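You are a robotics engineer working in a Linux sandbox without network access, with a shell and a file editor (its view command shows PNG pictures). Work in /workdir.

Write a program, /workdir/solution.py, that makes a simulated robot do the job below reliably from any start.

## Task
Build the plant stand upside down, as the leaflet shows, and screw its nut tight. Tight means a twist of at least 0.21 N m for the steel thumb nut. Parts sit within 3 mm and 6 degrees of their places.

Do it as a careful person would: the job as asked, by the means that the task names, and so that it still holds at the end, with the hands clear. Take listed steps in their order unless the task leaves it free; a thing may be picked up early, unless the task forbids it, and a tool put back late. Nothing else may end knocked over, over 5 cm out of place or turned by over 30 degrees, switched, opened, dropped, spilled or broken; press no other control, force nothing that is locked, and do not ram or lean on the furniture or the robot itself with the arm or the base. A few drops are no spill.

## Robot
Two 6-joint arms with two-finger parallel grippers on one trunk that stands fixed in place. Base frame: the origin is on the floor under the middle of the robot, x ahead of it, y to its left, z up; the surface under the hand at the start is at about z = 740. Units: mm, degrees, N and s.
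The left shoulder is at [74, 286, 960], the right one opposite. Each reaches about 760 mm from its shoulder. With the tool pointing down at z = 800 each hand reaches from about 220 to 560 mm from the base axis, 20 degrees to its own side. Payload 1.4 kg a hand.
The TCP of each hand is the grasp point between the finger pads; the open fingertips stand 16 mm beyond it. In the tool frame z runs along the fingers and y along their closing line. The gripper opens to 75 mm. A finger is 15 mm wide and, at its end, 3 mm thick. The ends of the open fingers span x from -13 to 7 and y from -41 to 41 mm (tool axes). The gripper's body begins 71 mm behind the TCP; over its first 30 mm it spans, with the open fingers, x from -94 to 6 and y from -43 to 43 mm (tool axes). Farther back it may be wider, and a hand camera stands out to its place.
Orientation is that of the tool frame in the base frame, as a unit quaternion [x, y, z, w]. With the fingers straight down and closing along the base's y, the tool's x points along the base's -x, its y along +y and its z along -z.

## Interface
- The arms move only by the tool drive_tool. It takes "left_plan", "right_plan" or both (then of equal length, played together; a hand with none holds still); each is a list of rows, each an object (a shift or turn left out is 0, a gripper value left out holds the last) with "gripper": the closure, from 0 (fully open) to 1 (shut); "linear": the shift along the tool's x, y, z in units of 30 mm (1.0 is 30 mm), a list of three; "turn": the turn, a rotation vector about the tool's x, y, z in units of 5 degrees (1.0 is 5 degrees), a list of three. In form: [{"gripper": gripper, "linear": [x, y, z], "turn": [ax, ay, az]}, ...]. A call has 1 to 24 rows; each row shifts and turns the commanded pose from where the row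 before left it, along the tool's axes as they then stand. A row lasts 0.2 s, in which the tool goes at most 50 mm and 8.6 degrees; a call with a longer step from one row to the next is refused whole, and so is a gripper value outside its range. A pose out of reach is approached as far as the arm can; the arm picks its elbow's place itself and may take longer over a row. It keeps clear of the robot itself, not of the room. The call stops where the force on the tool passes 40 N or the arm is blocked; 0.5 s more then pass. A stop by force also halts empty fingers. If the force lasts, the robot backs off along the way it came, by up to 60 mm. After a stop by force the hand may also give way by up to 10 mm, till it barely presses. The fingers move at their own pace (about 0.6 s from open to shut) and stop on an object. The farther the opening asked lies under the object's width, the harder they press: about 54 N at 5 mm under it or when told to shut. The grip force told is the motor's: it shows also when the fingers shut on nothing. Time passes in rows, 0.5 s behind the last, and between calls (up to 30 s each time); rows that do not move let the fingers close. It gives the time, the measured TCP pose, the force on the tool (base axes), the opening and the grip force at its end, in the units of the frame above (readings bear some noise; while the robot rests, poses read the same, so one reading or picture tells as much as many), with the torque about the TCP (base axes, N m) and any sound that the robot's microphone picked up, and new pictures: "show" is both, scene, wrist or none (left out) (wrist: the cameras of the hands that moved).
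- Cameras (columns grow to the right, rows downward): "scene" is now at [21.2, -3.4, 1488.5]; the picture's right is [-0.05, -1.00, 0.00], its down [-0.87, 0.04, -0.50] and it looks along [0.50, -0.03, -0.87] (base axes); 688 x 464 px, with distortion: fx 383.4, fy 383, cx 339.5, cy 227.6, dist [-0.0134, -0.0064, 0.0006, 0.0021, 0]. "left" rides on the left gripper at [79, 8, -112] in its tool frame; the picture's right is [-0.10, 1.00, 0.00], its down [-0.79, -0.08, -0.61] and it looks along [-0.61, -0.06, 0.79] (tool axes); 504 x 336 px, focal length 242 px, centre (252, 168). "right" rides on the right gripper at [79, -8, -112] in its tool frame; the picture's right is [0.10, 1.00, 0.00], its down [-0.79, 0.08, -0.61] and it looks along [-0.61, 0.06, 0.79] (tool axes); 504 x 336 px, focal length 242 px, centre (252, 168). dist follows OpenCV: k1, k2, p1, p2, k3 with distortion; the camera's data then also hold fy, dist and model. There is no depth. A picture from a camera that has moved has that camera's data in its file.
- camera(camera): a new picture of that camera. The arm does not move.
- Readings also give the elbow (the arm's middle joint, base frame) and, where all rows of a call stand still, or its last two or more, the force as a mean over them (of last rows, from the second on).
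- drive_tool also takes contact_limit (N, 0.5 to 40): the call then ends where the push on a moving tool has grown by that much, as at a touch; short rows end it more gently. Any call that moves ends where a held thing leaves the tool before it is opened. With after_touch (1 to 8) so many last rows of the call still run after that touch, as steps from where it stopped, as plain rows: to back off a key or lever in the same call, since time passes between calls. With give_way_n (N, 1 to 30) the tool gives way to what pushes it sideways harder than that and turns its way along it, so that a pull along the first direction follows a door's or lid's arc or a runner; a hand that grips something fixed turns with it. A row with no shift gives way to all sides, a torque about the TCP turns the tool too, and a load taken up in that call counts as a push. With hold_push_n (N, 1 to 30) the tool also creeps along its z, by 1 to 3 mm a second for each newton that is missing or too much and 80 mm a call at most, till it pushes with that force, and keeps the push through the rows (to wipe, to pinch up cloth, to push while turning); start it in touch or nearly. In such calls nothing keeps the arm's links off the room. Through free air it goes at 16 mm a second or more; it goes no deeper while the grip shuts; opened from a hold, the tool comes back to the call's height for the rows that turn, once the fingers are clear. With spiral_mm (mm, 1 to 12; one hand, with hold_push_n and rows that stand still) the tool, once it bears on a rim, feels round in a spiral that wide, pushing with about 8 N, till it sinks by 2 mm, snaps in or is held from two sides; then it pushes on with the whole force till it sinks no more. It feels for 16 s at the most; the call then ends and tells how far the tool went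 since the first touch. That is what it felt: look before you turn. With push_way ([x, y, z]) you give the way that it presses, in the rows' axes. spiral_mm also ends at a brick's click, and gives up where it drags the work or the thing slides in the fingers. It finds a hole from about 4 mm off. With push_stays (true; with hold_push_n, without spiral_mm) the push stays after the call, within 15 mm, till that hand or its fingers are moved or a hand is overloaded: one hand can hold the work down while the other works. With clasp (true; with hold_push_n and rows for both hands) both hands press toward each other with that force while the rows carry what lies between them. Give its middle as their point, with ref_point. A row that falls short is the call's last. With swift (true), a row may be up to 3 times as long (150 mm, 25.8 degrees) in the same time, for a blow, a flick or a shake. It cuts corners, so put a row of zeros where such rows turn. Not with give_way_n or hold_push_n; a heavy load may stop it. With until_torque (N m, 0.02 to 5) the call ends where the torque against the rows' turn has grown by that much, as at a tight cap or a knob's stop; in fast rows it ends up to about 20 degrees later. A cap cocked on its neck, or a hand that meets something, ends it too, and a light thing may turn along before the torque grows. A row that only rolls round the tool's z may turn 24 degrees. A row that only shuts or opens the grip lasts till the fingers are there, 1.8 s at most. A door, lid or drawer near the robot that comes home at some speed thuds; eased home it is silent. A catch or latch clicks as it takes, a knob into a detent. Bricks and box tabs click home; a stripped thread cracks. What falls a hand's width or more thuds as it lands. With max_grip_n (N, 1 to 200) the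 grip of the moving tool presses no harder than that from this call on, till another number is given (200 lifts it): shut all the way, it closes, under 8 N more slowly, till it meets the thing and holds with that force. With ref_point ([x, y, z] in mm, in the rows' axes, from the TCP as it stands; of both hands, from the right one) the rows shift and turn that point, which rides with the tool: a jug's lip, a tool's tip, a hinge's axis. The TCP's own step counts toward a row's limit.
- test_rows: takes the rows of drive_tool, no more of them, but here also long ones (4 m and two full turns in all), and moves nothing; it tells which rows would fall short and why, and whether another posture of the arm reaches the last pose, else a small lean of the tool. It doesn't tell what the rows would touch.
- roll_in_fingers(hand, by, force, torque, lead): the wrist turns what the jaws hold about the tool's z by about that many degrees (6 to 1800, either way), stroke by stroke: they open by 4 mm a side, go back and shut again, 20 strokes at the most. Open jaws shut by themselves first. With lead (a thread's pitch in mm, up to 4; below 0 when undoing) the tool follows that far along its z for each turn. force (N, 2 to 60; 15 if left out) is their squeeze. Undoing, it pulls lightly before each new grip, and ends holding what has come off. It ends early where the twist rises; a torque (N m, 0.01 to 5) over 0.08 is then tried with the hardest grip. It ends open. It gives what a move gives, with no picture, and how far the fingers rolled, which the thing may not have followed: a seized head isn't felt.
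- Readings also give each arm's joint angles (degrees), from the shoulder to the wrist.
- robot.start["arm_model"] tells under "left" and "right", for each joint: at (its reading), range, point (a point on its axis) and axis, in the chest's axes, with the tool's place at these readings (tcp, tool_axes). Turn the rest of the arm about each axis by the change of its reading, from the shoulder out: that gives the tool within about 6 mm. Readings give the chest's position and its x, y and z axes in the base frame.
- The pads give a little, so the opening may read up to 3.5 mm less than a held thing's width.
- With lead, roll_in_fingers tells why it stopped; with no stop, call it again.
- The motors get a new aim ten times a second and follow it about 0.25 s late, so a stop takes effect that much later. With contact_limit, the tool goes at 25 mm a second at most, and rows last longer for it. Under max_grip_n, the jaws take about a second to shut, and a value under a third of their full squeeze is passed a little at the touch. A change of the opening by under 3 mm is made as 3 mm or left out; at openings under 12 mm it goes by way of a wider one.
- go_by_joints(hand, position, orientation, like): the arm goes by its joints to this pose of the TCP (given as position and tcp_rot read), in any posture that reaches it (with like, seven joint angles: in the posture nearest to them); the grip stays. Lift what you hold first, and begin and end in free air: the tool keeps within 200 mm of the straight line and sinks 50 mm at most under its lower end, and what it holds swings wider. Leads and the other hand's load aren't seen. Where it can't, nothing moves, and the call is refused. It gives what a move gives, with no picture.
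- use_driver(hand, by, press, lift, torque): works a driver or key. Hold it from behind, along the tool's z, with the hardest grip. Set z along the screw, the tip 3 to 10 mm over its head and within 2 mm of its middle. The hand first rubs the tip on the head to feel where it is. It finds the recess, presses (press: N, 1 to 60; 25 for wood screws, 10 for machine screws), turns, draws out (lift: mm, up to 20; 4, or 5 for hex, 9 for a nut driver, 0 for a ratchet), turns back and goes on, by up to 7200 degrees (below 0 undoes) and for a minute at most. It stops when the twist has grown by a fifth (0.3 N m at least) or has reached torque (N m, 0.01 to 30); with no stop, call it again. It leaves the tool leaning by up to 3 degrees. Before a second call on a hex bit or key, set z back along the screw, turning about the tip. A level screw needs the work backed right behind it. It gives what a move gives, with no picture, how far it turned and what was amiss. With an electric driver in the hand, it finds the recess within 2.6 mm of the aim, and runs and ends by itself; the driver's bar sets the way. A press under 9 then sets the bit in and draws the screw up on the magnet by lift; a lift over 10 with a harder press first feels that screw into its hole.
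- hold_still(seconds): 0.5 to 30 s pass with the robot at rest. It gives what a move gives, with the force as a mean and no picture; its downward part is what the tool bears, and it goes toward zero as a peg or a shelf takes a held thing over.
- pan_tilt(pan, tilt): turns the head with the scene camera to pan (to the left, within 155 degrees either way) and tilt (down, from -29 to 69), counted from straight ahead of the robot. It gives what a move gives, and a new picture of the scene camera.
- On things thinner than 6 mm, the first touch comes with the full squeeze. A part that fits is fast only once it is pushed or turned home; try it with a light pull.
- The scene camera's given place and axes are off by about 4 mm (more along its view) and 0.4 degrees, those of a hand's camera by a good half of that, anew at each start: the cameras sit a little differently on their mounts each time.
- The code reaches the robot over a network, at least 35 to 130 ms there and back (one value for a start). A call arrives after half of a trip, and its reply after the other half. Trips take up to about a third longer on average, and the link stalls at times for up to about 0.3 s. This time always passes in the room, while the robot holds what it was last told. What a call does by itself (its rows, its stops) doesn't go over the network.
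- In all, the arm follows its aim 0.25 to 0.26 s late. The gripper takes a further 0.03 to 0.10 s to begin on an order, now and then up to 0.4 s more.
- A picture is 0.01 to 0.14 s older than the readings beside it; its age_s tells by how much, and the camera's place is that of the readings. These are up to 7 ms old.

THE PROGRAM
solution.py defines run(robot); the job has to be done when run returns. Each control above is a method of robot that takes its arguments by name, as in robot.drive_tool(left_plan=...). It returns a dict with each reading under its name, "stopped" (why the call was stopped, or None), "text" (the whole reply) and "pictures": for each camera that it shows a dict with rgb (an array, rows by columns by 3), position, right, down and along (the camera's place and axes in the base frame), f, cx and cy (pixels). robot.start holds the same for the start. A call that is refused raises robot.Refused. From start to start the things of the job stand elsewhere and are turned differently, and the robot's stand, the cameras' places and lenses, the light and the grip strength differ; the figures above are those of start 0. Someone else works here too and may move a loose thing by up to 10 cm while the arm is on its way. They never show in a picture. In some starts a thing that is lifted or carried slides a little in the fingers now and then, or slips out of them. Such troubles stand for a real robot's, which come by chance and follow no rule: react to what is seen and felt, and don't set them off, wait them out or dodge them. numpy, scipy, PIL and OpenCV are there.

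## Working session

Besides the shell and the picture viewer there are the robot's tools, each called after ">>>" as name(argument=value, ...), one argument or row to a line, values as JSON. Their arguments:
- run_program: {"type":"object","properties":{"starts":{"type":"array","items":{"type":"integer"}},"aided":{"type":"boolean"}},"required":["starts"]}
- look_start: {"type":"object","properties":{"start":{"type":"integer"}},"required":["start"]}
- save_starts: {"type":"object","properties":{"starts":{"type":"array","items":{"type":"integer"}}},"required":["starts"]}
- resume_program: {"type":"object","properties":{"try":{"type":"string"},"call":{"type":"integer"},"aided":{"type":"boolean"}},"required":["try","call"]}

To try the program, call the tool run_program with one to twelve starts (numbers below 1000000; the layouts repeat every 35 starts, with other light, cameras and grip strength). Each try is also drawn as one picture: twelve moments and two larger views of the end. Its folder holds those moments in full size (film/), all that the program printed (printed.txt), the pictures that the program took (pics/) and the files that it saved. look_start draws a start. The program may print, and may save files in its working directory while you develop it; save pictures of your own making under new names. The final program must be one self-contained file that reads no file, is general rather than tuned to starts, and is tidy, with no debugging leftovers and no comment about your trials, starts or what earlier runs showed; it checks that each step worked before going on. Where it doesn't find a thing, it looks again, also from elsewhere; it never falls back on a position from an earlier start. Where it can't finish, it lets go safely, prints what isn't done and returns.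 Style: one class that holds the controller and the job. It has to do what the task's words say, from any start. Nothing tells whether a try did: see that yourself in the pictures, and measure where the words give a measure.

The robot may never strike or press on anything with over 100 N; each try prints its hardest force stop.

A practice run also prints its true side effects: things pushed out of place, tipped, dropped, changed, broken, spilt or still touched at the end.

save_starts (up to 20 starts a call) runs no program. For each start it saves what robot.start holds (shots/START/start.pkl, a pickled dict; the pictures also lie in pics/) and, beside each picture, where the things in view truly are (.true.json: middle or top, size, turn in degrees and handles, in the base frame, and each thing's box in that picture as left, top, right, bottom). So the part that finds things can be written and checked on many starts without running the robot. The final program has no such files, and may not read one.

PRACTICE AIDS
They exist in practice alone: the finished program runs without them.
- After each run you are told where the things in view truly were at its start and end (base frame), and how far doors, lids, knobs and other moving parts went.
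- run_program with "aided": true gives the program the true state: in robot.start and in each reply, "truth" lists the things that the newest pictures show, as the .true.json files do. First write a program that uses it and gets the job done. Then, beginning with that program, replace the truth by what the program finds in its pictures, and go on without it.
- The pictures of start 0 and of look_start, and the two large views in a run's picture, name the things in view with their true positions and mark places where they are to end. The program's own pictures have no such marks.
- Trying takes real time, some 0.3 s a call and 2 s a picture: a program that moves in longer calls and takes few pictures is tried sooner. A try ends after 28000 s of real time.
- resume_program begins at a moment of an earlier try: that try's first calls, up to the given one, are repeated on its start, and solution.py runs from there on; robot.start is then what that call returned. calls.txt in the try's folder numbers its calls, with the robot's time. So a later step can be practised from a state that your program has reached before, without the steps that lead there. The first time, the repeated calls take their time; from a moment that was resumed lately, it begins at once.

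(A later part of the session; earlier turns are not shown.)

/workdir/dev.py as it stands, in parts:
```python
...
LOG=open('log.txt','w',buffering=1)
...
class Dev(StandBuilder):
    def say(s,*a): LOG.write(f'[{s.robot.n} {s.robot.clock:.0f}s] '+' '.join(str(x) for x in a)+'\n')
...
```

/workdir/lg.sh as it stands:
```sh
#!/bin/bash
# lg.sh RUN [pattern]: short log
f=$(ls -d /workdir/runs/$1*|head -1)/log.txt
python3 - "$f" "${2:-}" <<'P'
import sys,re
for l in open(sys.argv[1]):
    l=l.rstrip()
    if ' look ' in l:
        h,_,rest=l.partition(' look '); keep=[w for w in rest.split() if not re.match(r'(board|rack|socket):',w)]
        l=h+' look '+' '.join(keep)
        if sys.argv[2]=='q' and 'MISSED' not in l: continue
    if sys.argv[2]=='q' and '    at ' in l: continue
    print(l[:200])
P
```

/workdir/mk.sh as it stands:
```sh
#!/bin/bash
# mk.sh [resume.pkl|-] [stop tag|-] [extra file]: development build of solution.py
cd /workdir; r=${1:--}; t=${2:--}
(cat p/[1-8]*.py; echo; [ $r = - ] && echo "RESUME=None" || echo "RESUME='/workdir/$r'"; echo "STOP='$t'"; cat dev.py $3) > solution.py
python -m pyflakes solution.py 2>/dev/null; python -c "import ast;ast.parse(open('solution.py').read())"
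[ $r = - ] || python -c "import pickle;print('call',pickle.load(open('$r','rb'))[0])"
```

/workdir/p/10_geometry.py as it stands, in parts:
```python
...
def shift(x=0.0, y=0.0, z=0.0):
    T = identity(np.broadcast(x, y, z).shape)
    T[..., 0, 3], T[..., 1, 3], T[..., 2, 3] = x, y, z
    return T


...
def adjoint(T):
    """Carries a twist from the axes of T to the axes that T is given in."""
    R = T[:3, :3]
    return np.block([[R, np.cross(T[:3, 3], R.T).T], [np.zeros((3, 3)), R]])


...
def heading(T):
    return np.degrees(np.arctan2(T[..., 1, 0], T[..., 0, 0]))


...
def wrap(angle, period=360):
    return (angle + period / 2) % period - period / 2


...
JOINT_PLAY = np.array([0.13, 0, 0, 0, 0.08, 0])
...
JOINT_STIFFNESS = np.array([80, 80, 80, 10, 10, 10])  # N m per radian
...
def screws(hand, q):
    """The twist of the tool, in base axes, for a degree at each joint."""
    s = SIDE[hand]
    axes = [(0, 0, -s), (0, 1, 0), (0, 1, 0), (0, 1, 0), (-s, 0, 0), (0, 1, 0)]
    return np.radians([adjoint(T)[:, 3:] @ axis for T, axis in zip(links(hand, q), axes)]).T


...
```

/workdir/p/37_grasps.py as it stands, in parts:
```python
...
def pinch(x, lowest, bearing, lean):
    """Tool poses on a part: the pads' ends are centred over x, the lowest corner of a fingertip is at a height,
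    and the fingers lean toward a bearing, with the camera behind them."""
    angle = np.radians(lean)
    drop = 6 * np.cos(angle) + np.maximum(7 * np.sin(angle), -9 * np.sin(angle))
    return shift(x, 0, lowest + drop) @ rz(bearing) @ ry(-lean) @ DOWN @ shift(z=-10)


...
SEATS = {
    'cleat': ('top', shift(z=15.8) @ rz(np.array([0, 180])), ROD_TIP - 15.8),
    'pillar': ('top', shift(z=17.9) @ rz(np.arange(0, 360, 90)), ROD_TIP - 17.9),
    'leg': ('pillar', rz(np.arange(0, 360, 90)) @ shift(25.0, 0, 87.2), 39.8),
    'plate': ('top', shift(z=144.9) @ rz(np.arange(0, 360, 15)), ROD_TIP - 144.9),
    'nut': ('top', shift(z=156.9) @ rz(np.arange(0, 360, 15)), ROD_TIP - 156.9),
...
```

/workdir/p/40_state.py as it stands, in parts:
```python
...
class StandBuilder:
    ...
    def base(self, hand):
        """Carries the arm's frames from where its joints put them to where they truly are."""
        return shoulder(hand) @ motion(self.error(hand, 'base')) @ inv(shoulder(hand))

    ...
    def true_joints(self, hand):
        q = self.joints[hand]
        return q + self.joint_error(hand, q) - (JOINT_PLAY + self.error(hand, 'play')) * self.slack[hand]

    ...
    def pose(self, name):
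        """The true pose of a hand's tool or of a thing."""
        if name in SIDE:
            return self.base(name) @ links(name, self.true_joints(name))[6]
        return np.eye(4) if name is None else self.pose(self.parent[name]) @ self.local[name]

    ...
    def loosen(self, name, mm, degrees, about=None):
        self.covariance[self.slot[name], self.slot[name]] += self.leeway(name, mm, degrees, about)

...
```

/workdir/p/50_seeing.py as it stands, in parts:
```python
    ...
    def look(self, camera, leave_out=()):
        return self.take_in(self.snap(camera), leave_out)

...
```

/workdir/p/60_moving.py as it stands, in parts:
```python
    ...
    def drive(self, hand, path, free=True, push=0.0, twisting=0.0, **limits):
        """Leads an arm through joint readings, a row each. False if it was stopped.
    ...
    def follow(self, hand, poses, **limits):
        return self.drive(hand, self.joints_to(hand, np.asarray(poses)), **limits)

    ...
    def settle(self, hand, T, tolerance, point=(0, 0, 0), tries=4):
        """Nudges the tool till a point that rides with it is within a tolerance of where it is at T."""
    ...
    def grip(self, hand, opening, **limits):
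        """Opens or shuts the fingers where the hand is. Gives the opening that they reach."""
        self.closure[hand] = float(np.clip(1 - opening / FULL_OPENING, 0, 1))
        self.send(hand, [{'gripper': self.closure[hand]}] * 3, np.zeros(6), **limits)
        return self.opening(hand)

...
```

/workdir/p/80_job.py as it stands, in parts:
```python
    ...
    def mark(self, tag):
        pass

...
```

```bash
cd /workdir; ./lg.sh 026 q
```

```text
[335 0s] bearings 104.0 -56.0
[343 559s] MARK ready
[357 578s] STROKE 0 28.9 ['-0.06/0.14', '0.05/0.12', '0.25/0.06', '0.37/0.11'] nut [ 0.6 -0.2  7.3] top [ 400.8 -122.3  752.3] -89.7
[357 578s] MARK stroke0
[367 593s] STROKE 1 28.4 ['-0.08/0.10', '0.04/0.11', '0.30/0.12', '0.17/0.10'] nut [ 0.8 -0.3  7. ] top [ 400.9 -122.1  752.3] -89.9
[367 593s] MARK stroke1
[377 608s] STROKE 2 28.9 ['-0.08/0.08', '-0.00/0.11', '0.12/0.06', '0.21/0.07'] nut [ 0.8 -0.4  6.2] top [ 401.1 -121.7  752.3] -90.1
[377 608s] MARK stroke2
[388 625s] STROKE 3 28.9 ['0.09/0.10', '0.05/0.12', '-0.04/0.07', '-0.06/-0.02'] nut [ 0.8 -0.4  5.6] top [ 400.9 -121.4  752.3] -90.2
[388 625s] MARK stroke3
[400 642s] STROKE 4 28.4 ['0.13/0.14', '0.09/0.09', '0.04/0.11', '0.08/0.10'] nut [ 0.7 -0.3  5.1] top [ 398.7 -120.6  752.3] -91.7
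[400 642s] MARK stroke4
[412 659s] STROKE 5 28.9 ['0.12/0.11', '0.03/0.12', '0.10/0.14', '0.02/0.06'] nut [ 0.7 -0.3  4.5] top [ 398.2 -120.8  752.3] -92.3
[412 659s] MARK stroke5
[426 678s] STROKE 6 28.9 ['0.16/0.08', '0.12/0.09', '-0.07/0.12', '0.05/0.09'] nut [ 1.  -0.5  4. ] top [ 398.4 -119.8  752.2] -92.5
[426 678s] MARK stroke6
[439 696s] STROKE 7 28.4 ['-0.06/0.13', '0.01/0.06', '-0.10/0.08', '-0.10/0.08'] nut [ 1.2 -0.5  3.4] top [ 397.9 -119.3  752.2] -92.9
[439 696s] MARK stroke7
[452 714s] STROKE 8 28.9 ['0.02/0.13', '0.01/0.12', '0.07/0.07', '0.10/0.12'] nut [ 1.2 -0.5  2.9] top [ 397.7 -119.2  752.2] -92.9
[452 714s] MARK stroke8
[462 729s] STROKE 9 28.9 ['-0.03/0.09', '0.06/0.10', '0.19/0.02', '0.20/0.13'] nut [ 1.3 -0.4  2.2] top [ 397.5 -119.   752.2] -92.9
[462 729s] MARK stroke9
[472 744s] STROKE 10 28.4 ['0.09/0.07', '0.02/0.09', '0.13/0.07', '0.17/0.09'] nut [ 1.4 -0.3  1.9] top [ 397.3 -119.   752.2] -93.0
[472 744s] MARK stroke10
[484 762s] STROKE 11 28.6 ['-0.04/0.06', '0.05/0.09', '-0.02/0.06', '0.11/-0.07'] nut [ 1.3 -0.3  1.2] top [ 397.2 -118.8  752.2] -93.1
[484 762s] MARK stroke11
[494 777s] STROKE 12 28.9 ['0.06/0.11', '0.06/0.12', '0.13/0.12', '0.10/0.07'] nut [ 1.3 -0.4  0.7] top [ 397.  -118.7  752.2] -93.4
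[494 777s] MARK stroke12
[507 796s] look left doubt 0.3 pillar:0.48/145/27 WIDE-pillar:0.50/152/10 leg1:0.10/16/1 leg2:0.18/106/3 WIDE-leg2:0.31/112/2 plate:0.69/79/7 nut:0.81/50/4 MISSED leg2
[508 796s] look right doubt 0.4 top:0.49/97/1 WIDE-top:0.49/97/0 cleat:0.29/44/4 WIDE-cleat:0.30/73/1 pillar:0.57/130/9 leg1:0.22/163/8 WIDE-leg1:0.30/145/5 leg2:0.10/138/1 WIDE-leg2:0.15/129/6 plate:
[508 796s] STROKE 13 28.4 ['-0.01/0.05', '0.13/0.14', '0.20/0.23', '0.11/0.18'] nut [ 1.2 -0.6  0.4] top [ 393.9 -110.5  752.2] -95.9
[508 796s] MARK stroke13
[521 814s] look left doubt 0.3 pillar:0.36/133/19 WIDE-pillar:0.39/150/10 leg1:0.16/13/1 leg2:0.18/103/2 WIDE-leg2:0.20/105/2 plate:0.51/85/17 WIDE-plate:0.50/82/4 nut:0.73/51/1 MISSED pillar,leg2,leg
[522 814s] look right doubt 0.4 top:0.53/97/2 WIDE-top:0.54/97/0 cleat:0.61/42/0 pillar:0.79/111/2 leg1:0.18/152/1 WIDE-leg1:0.24/217/7 leg2:0.07/149/0 WIDE-leg2:0.11/138/5 plate:0.78/123/5 nut:0.85/9
[522 814s] STROKE 14 28.6 ['0.21/0.28', '0.23/0.30', '0.03/0.34', '0.17/0.22'] nut [ 0.9 -0.3  0.3] top [ 391.8 -104.1  752.2] -95.0
[522 814s] MARK stroke14
[532 830s] look left doubt 0.3 pillar:0.51/130/18 WIDE-pillar:0.55/141/11 leg1:0.13/21/1 leg2:0.19/112/3 WIDE-leg2:0.21/118/1 plate:0.55/79/23 WIDE-plate:0.69/86/4 nut:0.68/51/8 MISSED leg2,leg1
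[533 830s] look right doubt 0.5 top:0.22/88/1 WIDE-top:0.41/94/2 cleat:0.18/43/0 WIDE-cleat:0.21/44/1 pillar:0.29/141/10 WIDE-pillar:0.31/157/3 leg1:0.10/160/6 WIDE-leg1:0.15/190/3 leg2:0.10/140/2 WID
[533 830s] STROKE 15 28.9 ['0.23/0.34', '0.35/0.39', '0.31/0.31', '0.09/0.21'] nut [ 1.  -1.5  5.1] top [ 388.6 -104.4  752.2] -102.8
[533 830s] MARK stroke15
[533 830s] END ['cleat', 'pillar', 'leg1', 'leg2', 'plate']
```

View /workdir/runs/026_start36/film.png

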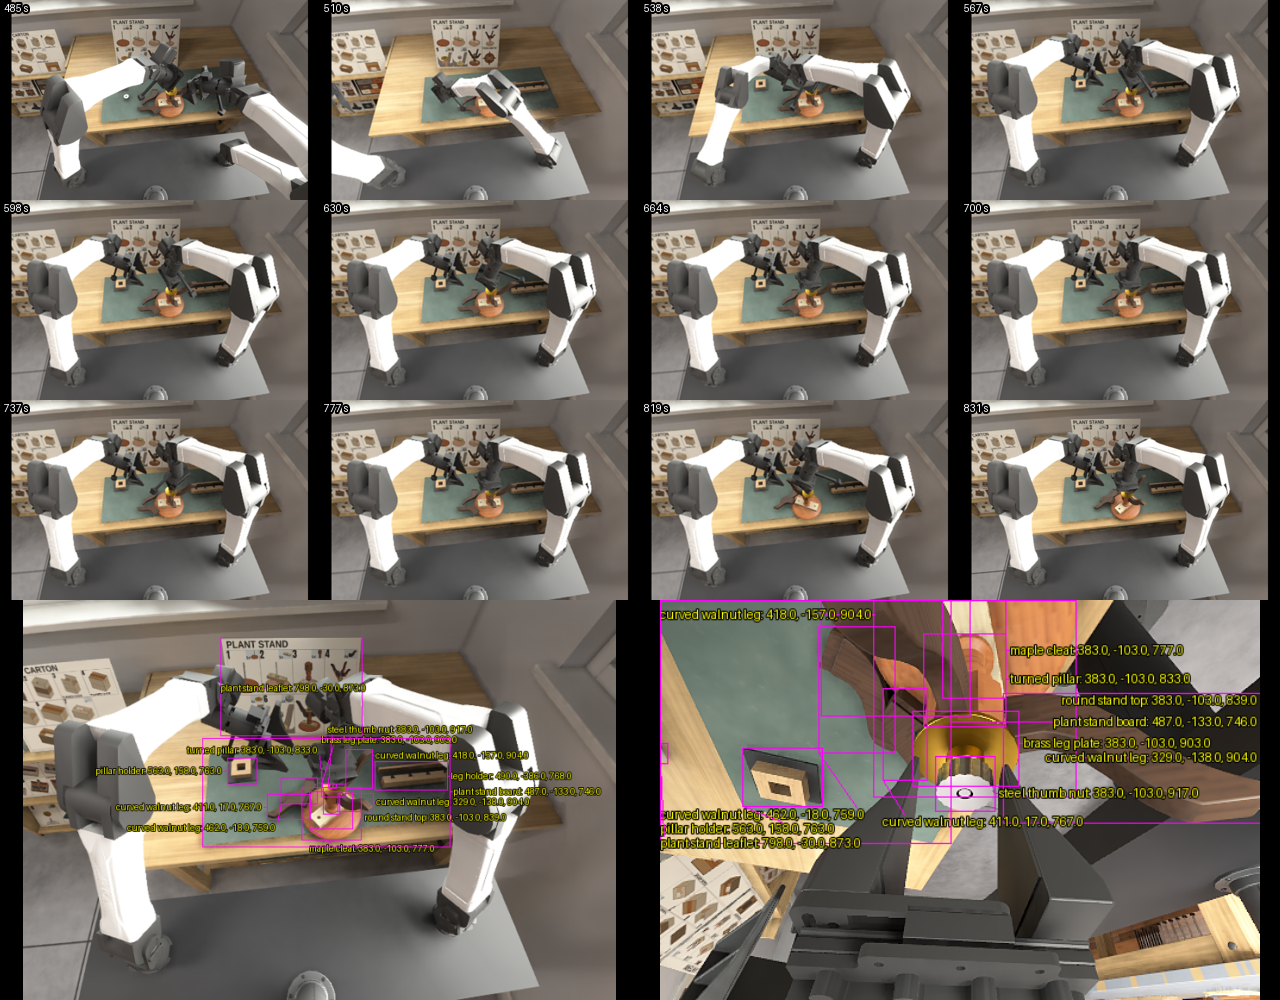

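```bash
cd /workdir; export OMP_NUM_THREADS=1 OPENBLAS_NUM_THREADS=1
cat > x5.py <<'E'
def excess(b,h):
    q=b.joints[h]; short=b.wanted[h]+b.way[h]*JOINT_PLAY-q
    tau=JOINT_STIFFNESS*np.radians(short)
    axis=adjoint(b.pose('top'))[:,5]
    rate=np.linalg.solve(adjoint(b.base(h))@screws(h,b.true_joints(h))*180/np.pi,axis)
    return -tau@rate
def truth(b):
    r=b.robot.camera(camera='right'); t=r['truth']; return t
def MAIN(b):
    h='right'; name='nut'; seat=SEATS['nut'][1][0]
    def tools(bear,lean=15): return shift(*b.pose('top')[:3,3])@shift(z=156.9)@pinch(0,4,bear,lean)
    a=np.arange(104,-57,-8.)
    LOG.write(str(truth(b))[:1500]+'\n')
    def rep(*x):
        F=b.reply[h+'_ft_force']; M=b.reply[h+'_ft_torque']; t=truth(b)
        b.say(*x,f'ex {excess(b,h):.2f}',F,M,'tool',f'{heading(b.pose(h)):.1f}',[ (o['name'][-5:],{k:v for k,v in o.items() if k in('middle','turned','turn','yaw')}) for o in t if 'nut' in o['name'] or 'stand top' in o['name']])
    b.settle(h,tools(a[0]),1.0); b.grip(h,0); rep('gripped')
    b.follow(h,tools(a[[0,0,0]]),free=False,push=np.array([3,6,10])); rep('pushed')
    for k in range(1,len(a)):
        b.follow(h,tools(np.array([a[k]+4,a[k]])),free=False,push=10); rep('turn',a[k]); b.mark(f't{k}')
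    b.follow(h,tools(a[[-1]*3]),free=False,push=np.array([6,3,0])); rep('eased')
    b.drive(h,[b.joints[h]],free=False); b.grip(h,42); rep('open')
E
./mk.sh runs/026_start36/st/stroke12.pkl - x5.py
```

```text
call 494
```

>>> resume_program(
  try="026_start36",
  call=494,
  aided=true,
)

```text
start 36: the program ran to its end; ended at 809 s after 54 calls; force stops 0; side effects: none; picture: runs/027_start36/film.png
truly, at the start (base frame, mm): round stand top middle [527.0, -132.0, 839.0], turned -89.0 degrees; maple cleat middle [362.0, -39.0, 761.0], turned -89.0 degrees; turned pillar middle [495.0, 291.0, 803.0], turned 13.0 degrees; curved walnut leg middle [514.0, -303.0, 810.0], turned 1.0 degrees; curved walnut leg middle [514.0, -359.0, 810.0], turned 1.0 degrees; curved walnut leg middle [515.0, -415.0, 810.0], turned 1.0 degrees; curved walnut leg middle [516.0, -471.0, 810.0], turned 1.0 degrees; brass leg plate middle [588.0, 36.0, 758.0], turned -110.0 degrees; steel thumb nut middle [467.0, 123.0, 760.0], turned -59.0 degrees; leg holder middle [490.0, -387.0, 768.0], turned -89.0 degrees; pillar holder middle [563.0, 158.0, 763.0], turned -89.0 degrees
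truly, at the end (base frame, mm): round stand top middle [391.0, -122.0, 839.0], turned 84.0 degrees; maple cleat middle [391.0, -122.0, 777.0], turned 84.0 degrees; turned pillar middle [391.0, -122.0, 833.0], turned 171.0 degrees; curved walnut leg middle [382.0, -186.0, 904.0], turned -99.0 degrees; curved walnut leg middle [327.0, -112.0, 904.0], turned 171.0 degrees; curved walnut leg middle [454.0, -21.0, 759.0], turned 177.0 degrees; curved walnut leg middle [369.0, 3.0, 767.0], turned 28.0 degrees; brass leg plate middle [392.0, -122.0, 903.0], turned -135.0 degrees; steel thumb nut middle [391.0, -122.0, 917.0], turned 143.0 degrees; plant stand board middle [487.0, -133.0, 746.0], turned -89.0 degrees; pillar holder middle [563.0, 158.0, 763.0], turned -89.0 degrees; leg holder middle [490.0, -386.0, 768.0], turned -89.0 degrees; plant stand leaflet middle [798.0, -30.0, 873.0], turned -95.0 degrees
fitted ['cleat', 'pillar', 'leg1', 'leg2', 'plate'] real 81s cpu 1s
```

```bash
cd /workdir; grep -v MARK runs/027*/log.txt | cut -c1-1500
```

```text
[{'name': 'round stand top', 'centre': [392.0, -125.0, 839.0], 'size': [174.0, 174.0, 173.0], 'yaw': 88.0, 'tilt': 0, 'foot_top_z': [752.0, 925.0]}, {'name': 'maple cleat', 'centre': [392.0, -125.0, 777.0], 'size': [130.0, 44.0, 18.0], 'yaw': 88.0, 'tilt': 0, 'foot_top_z': [768.0, 786.0]}, {'name': 'turned pillar', 'centre': [392.0, -125.0, 833.0], 'size': [48.0, 48.0, 127.0], 'yaw': 176.0, 'tilt': 0, 'foot_top_z': [770.0, 897.0]}, {'name': 'curved walnut leg', 'centre': [388.0, -189.0, 904.0], 'size': [100.0, 14.0, 96.0], 'yaw': -94.0, 'tilt': 1, 'foot_top_z': [855.0, 953.0]}, {'name': 'curved walnut leg', 'centre': [327.0, -121.0, 904.0], 'size': [100.0, 14.0, 96.0], 'yaw': 176.0, 'tilt': 1, 'foot_top_z': [855.0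, 953.0]}, {'name': 'curved walnut leg', 'centre': [454.0, -21.0, 759.0], 'size': [100.0, 14.0, 96.0], 'yaw': 177.0, 'tilt': 90, 'foot_top_z': [752.0, 766.0]}, {'name': 'curved walnut leg', 'centre': [368.0, 0.0, 767.0], 'size': [100.0, 14.0, 96.0], 'yaw': 28.0, 'tilt': 100, 'foot_top_z': [752.0, 783.0]}, {'name': 'brass leg plate', 'centre': [392.0, -124.0, 903.0], 'size': [60.0, 60.0, 12.0], 'yaw': -130.0, 'tilt': 0, 'foot_top_z': [897.0, 909.0]}, {'name': 'steel thumb nut', 'centre': [392.0, -125.0, 918.0], 'size': [30.0, 30.0, 17.0], 'yaw': -58.0, 'tilt': 0, 'foot_top_z': [909.0, 926.0]}, {'name': 'plant stand board', 'centre': [487.0, -133.0, 746.0], 'size': [800.0, 320.0, 12.0], 'yaw': -89.0, 'tilt': 0, 'foot_top_z': [740.0, 752.0]}, {'name': 'pillar holder', '
[501 782s] gripped ex -0.05 [-0.4, 0.3, -0.3] [-0.02, 0.12, 0.0] tool -76.1 [('d top', {'yaw': 88.0}), ('t leg', {'yaw': -94.0}), ('t leg', {'yaw': 176.0}), ('t leg', {'yaw': 177.0}), ('t leg', {'yaw': 28.0}), ('b nut', {'yaw': -58.0})]
[503 783s] pushed ex -0.02 [-0.1, -0.5, 8.2] [-0.01, -0.04, -0.04] tool -76.1 [('d top', {'yaw': 88.0}), ('t leg', {'yaw': -94.0}), ('t leg', {'yaw': 176.0}), ('t leg', {'yaw': 177.0}), ('t leg', {'yaw': 28.0}), ('b nut', {'yaw': -58.0})]
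[505 784s] turn 96.0 ex 0.05 [3.2, 1.2, 10.8] [0.07, 0.14, 0.06] tool -83.9 [('d top', {'yaw': 88.0}), ('t leg', {'yaw': -94.0}), ('t leg', {'yaw': 176.0}), ('t leg', {'yaw': 177.0}), ('t leg', {'yaw': 28.0}), ('b nut', {'yaw': -66.0})]
[507 786s] turn 88.0 ex 0.04 [-2.5, -0.3, 7.9] [-0.02, 0.0, 0.09] tool -92.0 [('d top', {'yaw': 88.0}), ('t leg', {'yaw': -94.0}), ('t leg', {'yaw': 176.0}), ('t leg', {'yaw': 177.0}), ('t leg', {'yaw': 28.0}), ('b nut', {'yaw': -74.0})]
[509 787s] turn 80.0 ex 0.08 [5.9, 1.3, 10.7] [-0.03, -0.11, 0.12] tool -99.8 [('d top', {'yaw': 88.0}), ('t leg', {'yaw': -94.0}), ('t leg', {'yaw': 176.0}), ('t leg', {'yaw': 177.0}), ('t leg', {'yaw': 28.0}), ('b nut', {'yaw': -82.0})]
[511 788s] turn 72.0 ex 0.15 [-0.1, -1.8, 8.5] [0.08, -0.26, 0.1] tool -107.8 [('d top', {'yaw': 88.0}), ('t leg', {'yaw': -94.0}), ('t leg', {'yaw': 176.0}), ('t leg', {'yaw': 177.0}), ('t leg', {'yaw': 28.0}), ('b nut', {'yaw': -90.0})]
[513 789s] turn 64.0 ex 0.08 [3.0, -0.8, 9.0] [0.21, 0.05, 0.1] tool -115.8 [('d top', {'yaw': 88.0}), ('t leg', {'yaw': -94.0}), ('t leg', {'yaw': 176.0}), ('t leg', {'yaw': 177.0}), ('t leg', {'yaw': 28.0}), ('b nut', {'yaw': -99.0})]
[515 790s] turn 56.0 ex 0.05 [2.3, -1.4, 8.4] [0.22, 0.02, 0.09] tool -124.1 [('d top', {'yaw': 88.0}), ('t leg', {'yaw': -94.0}), ('t leg', {'yaw': 176.0}), ('t leg', {'yaw': 177.0}), ('t leg', {'yaw': 28.0}), ('b nut', {'yaw': -107.0})]
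[517 791s] turn 48.0 ex 0.08 [2.3, -0.5, 8.8] [0.2, 0.02, 0.07] tool -131.6 [('d top', {'yaw': 88.0}), ('t leg', {'yaw': -94.0}), ('t leg', {'yaw': 176.0}), ('t leg', {'yaw': 177.0}), ('t leg', {'yaw': 28.0}), ('b nut', {'yaw': -115.0})]
[519 792s] turn 40.0 ex 0.04 [4.0, -0.5, 9.1] [0.27, 0.05, 0.1] tool -139.6 [('d top', {'yaw': 88.0}), ('t leg', {'yaw': -94.0}), ('t leg', {'yaw': 176.0}), ('t leg', {'yaw': 177.0}), ('t leg', {'yaw': 28.0}), ('b nut', {'yaw': -123.0})]
[521 793s] turn 32.0 ex 0.06 [-3.8, -4.1, 6.1] [0.23, -0.04, 0.13] tool -147.6 [('d top', {'yaw': 88.0}), ('t leg', {'yaw': -94.0}), ('t leg', {'yaw': 176.0}), ('t leg', {'yaw': 177.0}), ('t leg', {'yaw': 28.0}), ('b nut', {'yaw': -131.0})]
[523 794s] turn 24.0 ex 0.07 [0.8, -1.4, 9.1] [0.24, -0.09, 0.18] tool -155.5 [('d top', {'yaw': 88.0}), ('t leg', {'yaw': -94.0}), ('t leg', {'yaw': 176.0}), ('t leg', {'yaw': 177.0}), ('t leg', {'yaw': 28.0}), ('b nut', {'yaw': -139.0})]
[525 796s] turn 16.0 ex 0.16 [0.9, -0.8, 9.4] [0.21, -0.07, 0.14] tool -163.1 [('d top', {'yaw': 88.0}), ('t leg', {'yaw': -94.0}), ('t leg', {'yaw': 176.0}), ('t leg', {'yaw': 177.0}), ('t leg', {'yaw': 28.0}), ('b nut', {'yaw': -146.0})]
[527 797s] turn 8.0 ex 0.22 [0.5, -1.1, 9.4] [0.22, -0.21, 0.15] tool -170.6 [('d top', {'yaw': 88.0}), ('t leg', {'yaw': -94.0}), ('t leg', {'yaw': 176.0}), ('t leg', {'yaw': 177.0}), ('t leg', {'yaw': 28.0}), ('b nut', {'yaw': -154.0})]
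[529 798s] turn 0.0 ex 0.14 [-2.0, -3.3, 7.9] [0.37, -0.04, 0.29] tool -179.0 [('d top', {'yaw': 88.0}), ('t leg', {'yaw': -94.0}), ('t leg', {'yaw': 176.0}), ('t leg', {'yaw': 177.0}), ('t leg', {'yaw': 28.0}), ('b nut', {'yaw': -162.0})]
[531 799s] turn -8.0 ex 0.23 [-1.4, -4.6, 8.3] [0.32, -0.01, 0.18] tool 173.5 [('d top', {'yaw': 88.0}), ('t leg', {'yaw': -94.0}), ('t leg', {'yaw': 176.0}), ('t leg', {'yaw': 177.0}), ('t leg', {'yaw': 28.0}), ('b nut', {'yaw': -170.0})]
[533 800s] turn -16.0 ex 0.10 [1.4, -1.9, 9.3] [0.28, -0.06, 0.26] tool 165.5 [('d top', {'yaw': 88.0}), ('t leg', {'yaw': -94.0}), ('t leg', {'yaw': 176.0}), ('t leg', {'yaw': 177.0}), ('t leg', {'yaw': 28.0}), ('b nut', {'yaw': -178.0})]
[535 801s] turn -24.0 ex 0.09 [-4.0, -5.4, 6.4] [0.33, 0.02, 0.24] tool 157.8 [('d top', {'yaw': 88.0}), ('t leg', {'yaw': -94.0}), ('t leg', {'yaw': 176.0}), ('t leg', {'yaw': 177.0}), ('t leg', {'yaw': 28.0}), ('b nut', {'yaw': 175.0})]
[537 802s] turn -32.0 ex 0.23 [-1.6, -3.6, 7.8] [0.27, -0.03, 0.29] tool 149.9 [('d top', {'yaw': 88.0}), ('t leg', {'yaw': -94.0}), ('t leg', {'yaw': 176.0}), ('t leg', {'yaw': 177.0}), ('t leg', {'yaw': 28.0}), ('b nut', {'yaw': 167.0})]
[539 803s] turn -40.0 ex 0.23 [-0.7, -4.2, 7.3] [0.22, 0.03, 0.3] tool 142.0 [('d top', {'yaw': 87.0}), ('t leg', {'yaw': -95.0}), ('t leg', {'yaw': 175.0}), ('t leg', {'yaw': 177.0}), ('t leg', {'yaw': 28.0}), ('b nut', {'yaw': 159.0})]
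[541 804s] turn -48.0 ex 0.36 [-0.4, -1.5, 6.1] [0.2, 0.02, 0.31] tool 134.8 [('d top', {'yaw': 87.0}), ('t leg', {'yaw': -96.0}), ('t leg', {'yaw': 174.0}), ('t leg', {'yaw': 177.0}), ('t leg', {'yaw': 28.0}), ('b nut', {'yaw': 152.0})]
[543 806s] turn -56.0 ex 0.38 [-4.4, -3.8, 6.8] [0.16, -0.25, 0.55] tool 127.2 [('d top', {'yaw': 85.0}), ('t leg', {'yaw': -97.0}), ('t leg', {'yaw': 173.0}), ('t leg', {'yaw': 177.0}), ('t leg', {'yaw': 28.0}), ('b nut', {'yaw': 145.0})]
[545 807s] eased ex 0.15 [-3.1, -3.0, 0.3] [0.04, -0.08, 0.29] tool 125.8 [('d top', {'yaw': 84.0}), ('t leg', {'yaw': -99.0}), ('t leg', {'yaw': 171.0}), ('t leg', {'yaw': 177.0}), ('t leg', {'yaw': 28.0}), ('b nut', {'yaw': 143.0})]
[548 809s] open ex -0.06 [-0.4, -1.1, -0.5] [0.0, -0.01, 0.0] tool 126.0 [('d top', {'yaw': 84.0}), ('t leg', {'yaw': -99.0}), ('t leg', {'yaw': 171.0}), ('t leg', {'yaw': 177.0}), ('t leg', {'yaw': 28.0}), ('b nut', {'yaw': 143.0})]
[548 809s] END ['cleat', 'pillar', 'leg1', 'leg2', 'plate']
```

```bash
cd /workdir; export OMP_NUM_THREADS=1 OPENBLAS_NUM_THREADS=1
cat > x6.py <<'E'
def excess(b,h):
    q=b.joints[h]; short=b.wanted[h]+b.way[h]*JOINT_PLAY-q
    tau=JOINT_STIFFNESS*np.radians(short)
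    axis=adjoint(b.pose('top'))[:,5]
    rate=np.linalg.solve(adjoint(b.base(h))@screws(h,b.true_joints(h))*180/np.pi,axis)
    return -tau@rate
def MAIN(b):
    h='right'; name='nut'; seat=SEATS['nut'][1][0]
    def tools(bear,lean=15): return shift(*b.pose('top')[:3,3])@shift(z=156.9)@pinch(0,4,bear,lean)
    a=np.arange(104,-57,-8.)
    def rep(*x):
        F=b.reply[h+'_ft_force']; M=b.reply[h+'_ft_torque']; t={o['name'][-3:]:o for o in b.robot.camera(camera='right')['truth']}
        b.say(*x,f'ex {excess(b,h):.2f}',F,M,'tool',f'{heading(b.pose(h)):.1f}','top',t['top']['centre'],t['top']['yaw'],t['top']['tilt'],'rel',wrap(t['nut']['yaw']-t['top']['yaw']))
    b.follow(h,tools(a[[-1]*3]),free=False,push=np.array([6,3,0])); b.drive(h,[b.joints[h]],free=False); b.grip(h,42); b.follow(h,tools(a[::-1]))
    b.loosen('top',(3,3,0),(0,0,4)); b.look('left'); b.look(h)
    b.settle(h,tools(a[0]),1.0); b.grip(h,0); rep('gripped')
    k=0
    for push in (5,10,15,20,25):
        b.follow(h,tools(a[[k]*3]),free=False,push=np.array([push-3,push-1,push])); rep('pushed',push)
        for _ in range(4):
            k+=1; b.follow(h,tools(np.array([a[k]+4,a[k],a[k],a[k],a[k]])),free=False,push=push); rep('turn',a[k])
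    b.follow(h,tools(a[[-1]*5]),free=False,push=np.array([20,15,10,5,0])); rep('eased')
    b.drive(h,[b.joints[h]],free=False); b.grip(h,42); rep('open')
E
./mk.sh runs/027_start36/st/t20.pkl - x6.py
```

```text
call 543
```

>>> resume_program(
  try="027_start36",
  call=543,
  aided=true,
)

```text
start 36: the program ran to its end; ended at 864 s after 67 calls; force stops 0; side effects: stand nut is still touched; picture: runs/028_start36/film.png
truly, at the start (base frame, mm): round stand top middle [527.0, -132.0, 839.0], turned -89.0 degrees; maple cleat middle [362.0, -39.0, 761.0], turned -89.0 degrees; turned pillar middle [495.0, 291.0, 803.0], turned 13.0 degrees; curved walnut leg middle [514.0, -303.0, 810.0], turned 1.0 degrees; curved walnut leg middle [514.0, -359.0, 810.0], turned 1.0 degrees; curved walnut leg middle [515.0, -415.0, 810.0], turned 1.0 degrees; curved walnut leg middle [516.0, -471.0, 810.0], turned 1.0 degrees; brass leg plate middle [588.0, 36.0, 758.0], turned -110.0 degrees; steel thumb nut middle [467.0, 123.0, 760.0], turned -59.0 degrees; leg holder middle [490.0, -387.0, 768.0], turned -89.0 degrees; pillar holder middle [563.0, 158.0, 763.0], turned -89.0 degrees
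truly, at the end (base frame, mm): round stand top middle [373.0, -123.0, 841.0], turned 54.0 degrees; maple cleat middle [377.0, -123.0, 780.0], turned 54.0 degrees; turned pillar middle [374.0, -123.0, 836.0], turned 142.0 degrees; curved walnut leg middle [330.0, -174.0, 904.0], turned -128.0 degrees; curved walnut leg middle [319.0, -83.0, 904.0], turned 142.0 degrees; curved walnut leg middle [454.0, -21.0, 759.0], turned 177.0 degrees; curved walnut leg middle [380.0, 11.0, 769.0], turned 35.0 degrees; brass leg plate middle [370.0, -123.0, 905.0], turned -165.0 degrees; steel thumb nut middle [369.0, -123.0, 920.0], turned 94.0 degrees; plant stand board middle [487.0, -133.0, 746.0], turned -89.0 degrees; pillar holder middle [563.0, 158.0, 763.0], turned -89.0 degrees; leg holder middle [490.0, -386.0, 768.0], turned -89.0 degrees; plant stand leaflet middle [798.0, -30.0, 873.0], turned -95.0 degrees
fitted ['cleat', 'pillar', 'leg1', 'leg2', 'plate'] real 120s cpu 1s
```

```bash
cd /workdir; grep -v MARK runs/028*/log.txt | cut -c1-250
```

```text
[548 814s] look left doubt 0.3 board:0.84/17/0 rack:0.69/76/0 pillar:0.77/135/4 leg1:0.66/15/2 leg2:0.83/107/1 plate:0.72/78/0 nut:0.82/44/1 
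[549 814s] look right doubt 0.4 board:0.96/34/0 socket:0.90/155/0 top:0.68/94/2 cleat:0.79/37/3 pillar:0.87/127/2 leg1:0.70/156/0 leg2:0.90/146/4 plate:0.80/128/1 nut:0.82/94/2 
[555 819s] gripped ex 0.05 [-0.5, -0.5, 0.3] [0.06, -0.14, -0.05] tool -75.9 top [391.0, -122.0, 839.0] 84.0 0 rel 59.0
[557 820s] pushed 5 ex 0.08 [-4.3, -2.4, 3.6] [0.12, -0.47, -0.06] tool -76.0 top [391.0, -122.0, 839.0] 84.0 0 rel 59.0
[559 822s] turn 96.0 ex 0.26 [2.6, 0.0, 5.1] [0.01, 0.03, 0.24] tool -81.9 top [391.0, -122.0, 839.0] 84.0 0 rel 59.0
[561 824s] turn 88.0 ex 0.49 [1.9, 0.1, 5.7] [0.01, 0.22, 0.36] tool -89.4 top [391.0, -121.0, 839.0] 79.0 0 rel 58.0
[563 825s] turn 80.0 ex 0.57 [1.4, 1.5, 5.3] [-0.05, 0.02, 0.37] tool -97.0 top [391.0, -122.0, 839.0] 73.0 0 rel 56.0
[565 827s] turn 72.0 ex 0.51 [0.5, -0.2, 4.4] [0.03, 0.09, 0.41] tool -105.0 top [389.0, -123.0, 839.0] 66.0 0 rel 56.0
[567 828s] pushed 10 ex 0.50 [-4.0, -1.7, 7.2] [0.06, -0.14, 0.31] tool -105.2 top [389.0, -123.0, 839.0] 66.0 0 rel 55.0
[569 830s] turn 64.0 ex 0.74 [2.2, 0.6, 10.1] [0.08, 0.11, 0.48] tool -112.3 top [389.0, -123.0, 839.0] 66.0 0 rel 49.0
[571 832s] turn 56.0 ex 0.73 [2.4, -0.6, 10.0] [0.06, 0.19, 0.6] tool -120.0 top [389.0, -123.0, 839.0] 65.0 0 rel 44.0
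[573 834s] turn 48.0 ex 0.71 [1.7, 1.0, 10.0] [0.05, 0.12, 0.51] tool -128.1 top [388.0, -123.0, 839.0] 59.0 0 rel 42.0
[575 835s] turn 40.0 ex 0.67 [0.2, -0.7, 9.2] [0.05, 0.08, 0.52] tool -136.1 top [386.0, -123.0, 839.0] 53.0 0 rel 41.0
[577 836s] pushed 15 ex 0.61 [-3.6, -3.0, 12.5] [0.21, 0.04, 0.65] tool -136.2 top [386.0, -123.0, 839.0] 53.0 0 rel 41.0
[579 838s] turn 32.0 ex 0.57 [2.0, -1.3, 14.5] [0.09, 0.14, 0.5] tool -144.4 top [386.0, -123.0, 839.0] 53.0 0 rel 40.0
[581 840s] turn 24.0 ex 0.34 [-0.4, -1.0, 13.2] [-0.05, 0.0, 0.23] tool -153.7 top [386.0, -123.0, 839.0] 53.0 0 rel 40.0
[583 842s] turn 16.0 ex 0.52 [-0.7, -2.5, 12.8] [0.05, -0.07, 0.37] tool -160.6 top [386.0, -123.0, 839.0] 53.0 0 rel 40.0
   [584] drive_tool: stopped in row 3 (right hand): the held thing left the tool; the commanded pose is now the measured one
[585 843s] turn 8.0 ex 0.00 [0.0, -0.6, -1.0] [0.01, -0.11, 0.01] tool -171.3 top [379.0, -123.0, 839.0] 55.0 0 rel 40.0
[587 845s] pushed 20 ex 0.02 [4.6, 1.3, 10.7] [0.0, -0.09, 0.03] tool -172.0 top [379.0, -123.0, 839.0] 55.0 0 rel 40.0
[589 846s] turn 0.0 ex 0.12 [2.6, 0.0, 9.5] [0.13, -0.13, 0.05] tool -179.7 top [379.0, -123.0, 839.0] 55.0 0 rel 40.0
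[591 848s] turn -8.0 ex 0.14 [1.8, -0.4, 9.6] [0.11, -0.05, 0.04] tool 172.4 top [379.0, -123.0, 839.0] 55.0 0 rel 40.0
[593 850s] turn -16.0 ex 0.11 [2.1, -1.6, 11.7] [0.2, -0.08, 0.01] tool 163.7 top [379.0, -123.0, 839.0] 55.0 0 rel 40.0
[595 852s] turn -24.0 ex 0.15 [3.6, -0.1, 11.8] [0.17, 0.0, 0.05] tool 156.0 top [379.0, -123.0, 839.0] 55.0 0 rel 40.0
[597 853s] pushed 25 ex 0.13 [4.7, 0.0, 16.3] [0.14, 0.13, 0.02] tool 155.6 top [379.0, -123.0, 839.0] 55.0 0 rel 40.0
[599 855s] turn -32.0 ex 0.16 [2.1, -1.7, 15.4] [0.23, -0.03, 0.0] tool 147.5 top [378.0, -123.0, 839.0] 55.0 0 rel 40.0
[601 856s] turn -40.0 ex 0.05 [1.3, -2.3, 15.9] [0.21, -0.2, 0.02] tool 139.3 top [378.0, -123.0, 839.0] 55.0 0 rel 40.0
[603 858s] turn -48.0 ex 0.05 [1.0, -2.1, 16.8] [0.12, -0.23, -0.03] tool 131.3 top [378.0, -123.0, 839.0] 55.0 0 rel 40.0
[605 860s] turn -56.0 ex -0.03 [0.9, -1.2, 16.7] [0.1, -0.27, -0.03] tool 123.4 top [378.0, -123.0, 839.0] 55.0 0 rel 40.0
[607 862s] eased ex -0.20 [0.9, -0.9, -2.5] [0.0, -0.08, -0.01] tool 123.7 top [377.0, -123.0, 839.0] 55.0 1 rel 40.0
[610 864s] open ex -0.06 [2.6, 1.2, 1.5] [0.03, -0.01, -0.08] tool 123.0 top [373.0, -123.0, 841.0] 54.0 3 rel 40.0
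[610 864s] END ['cleat', 'pillar', 'leg1', 'leg2', 'plate']
```

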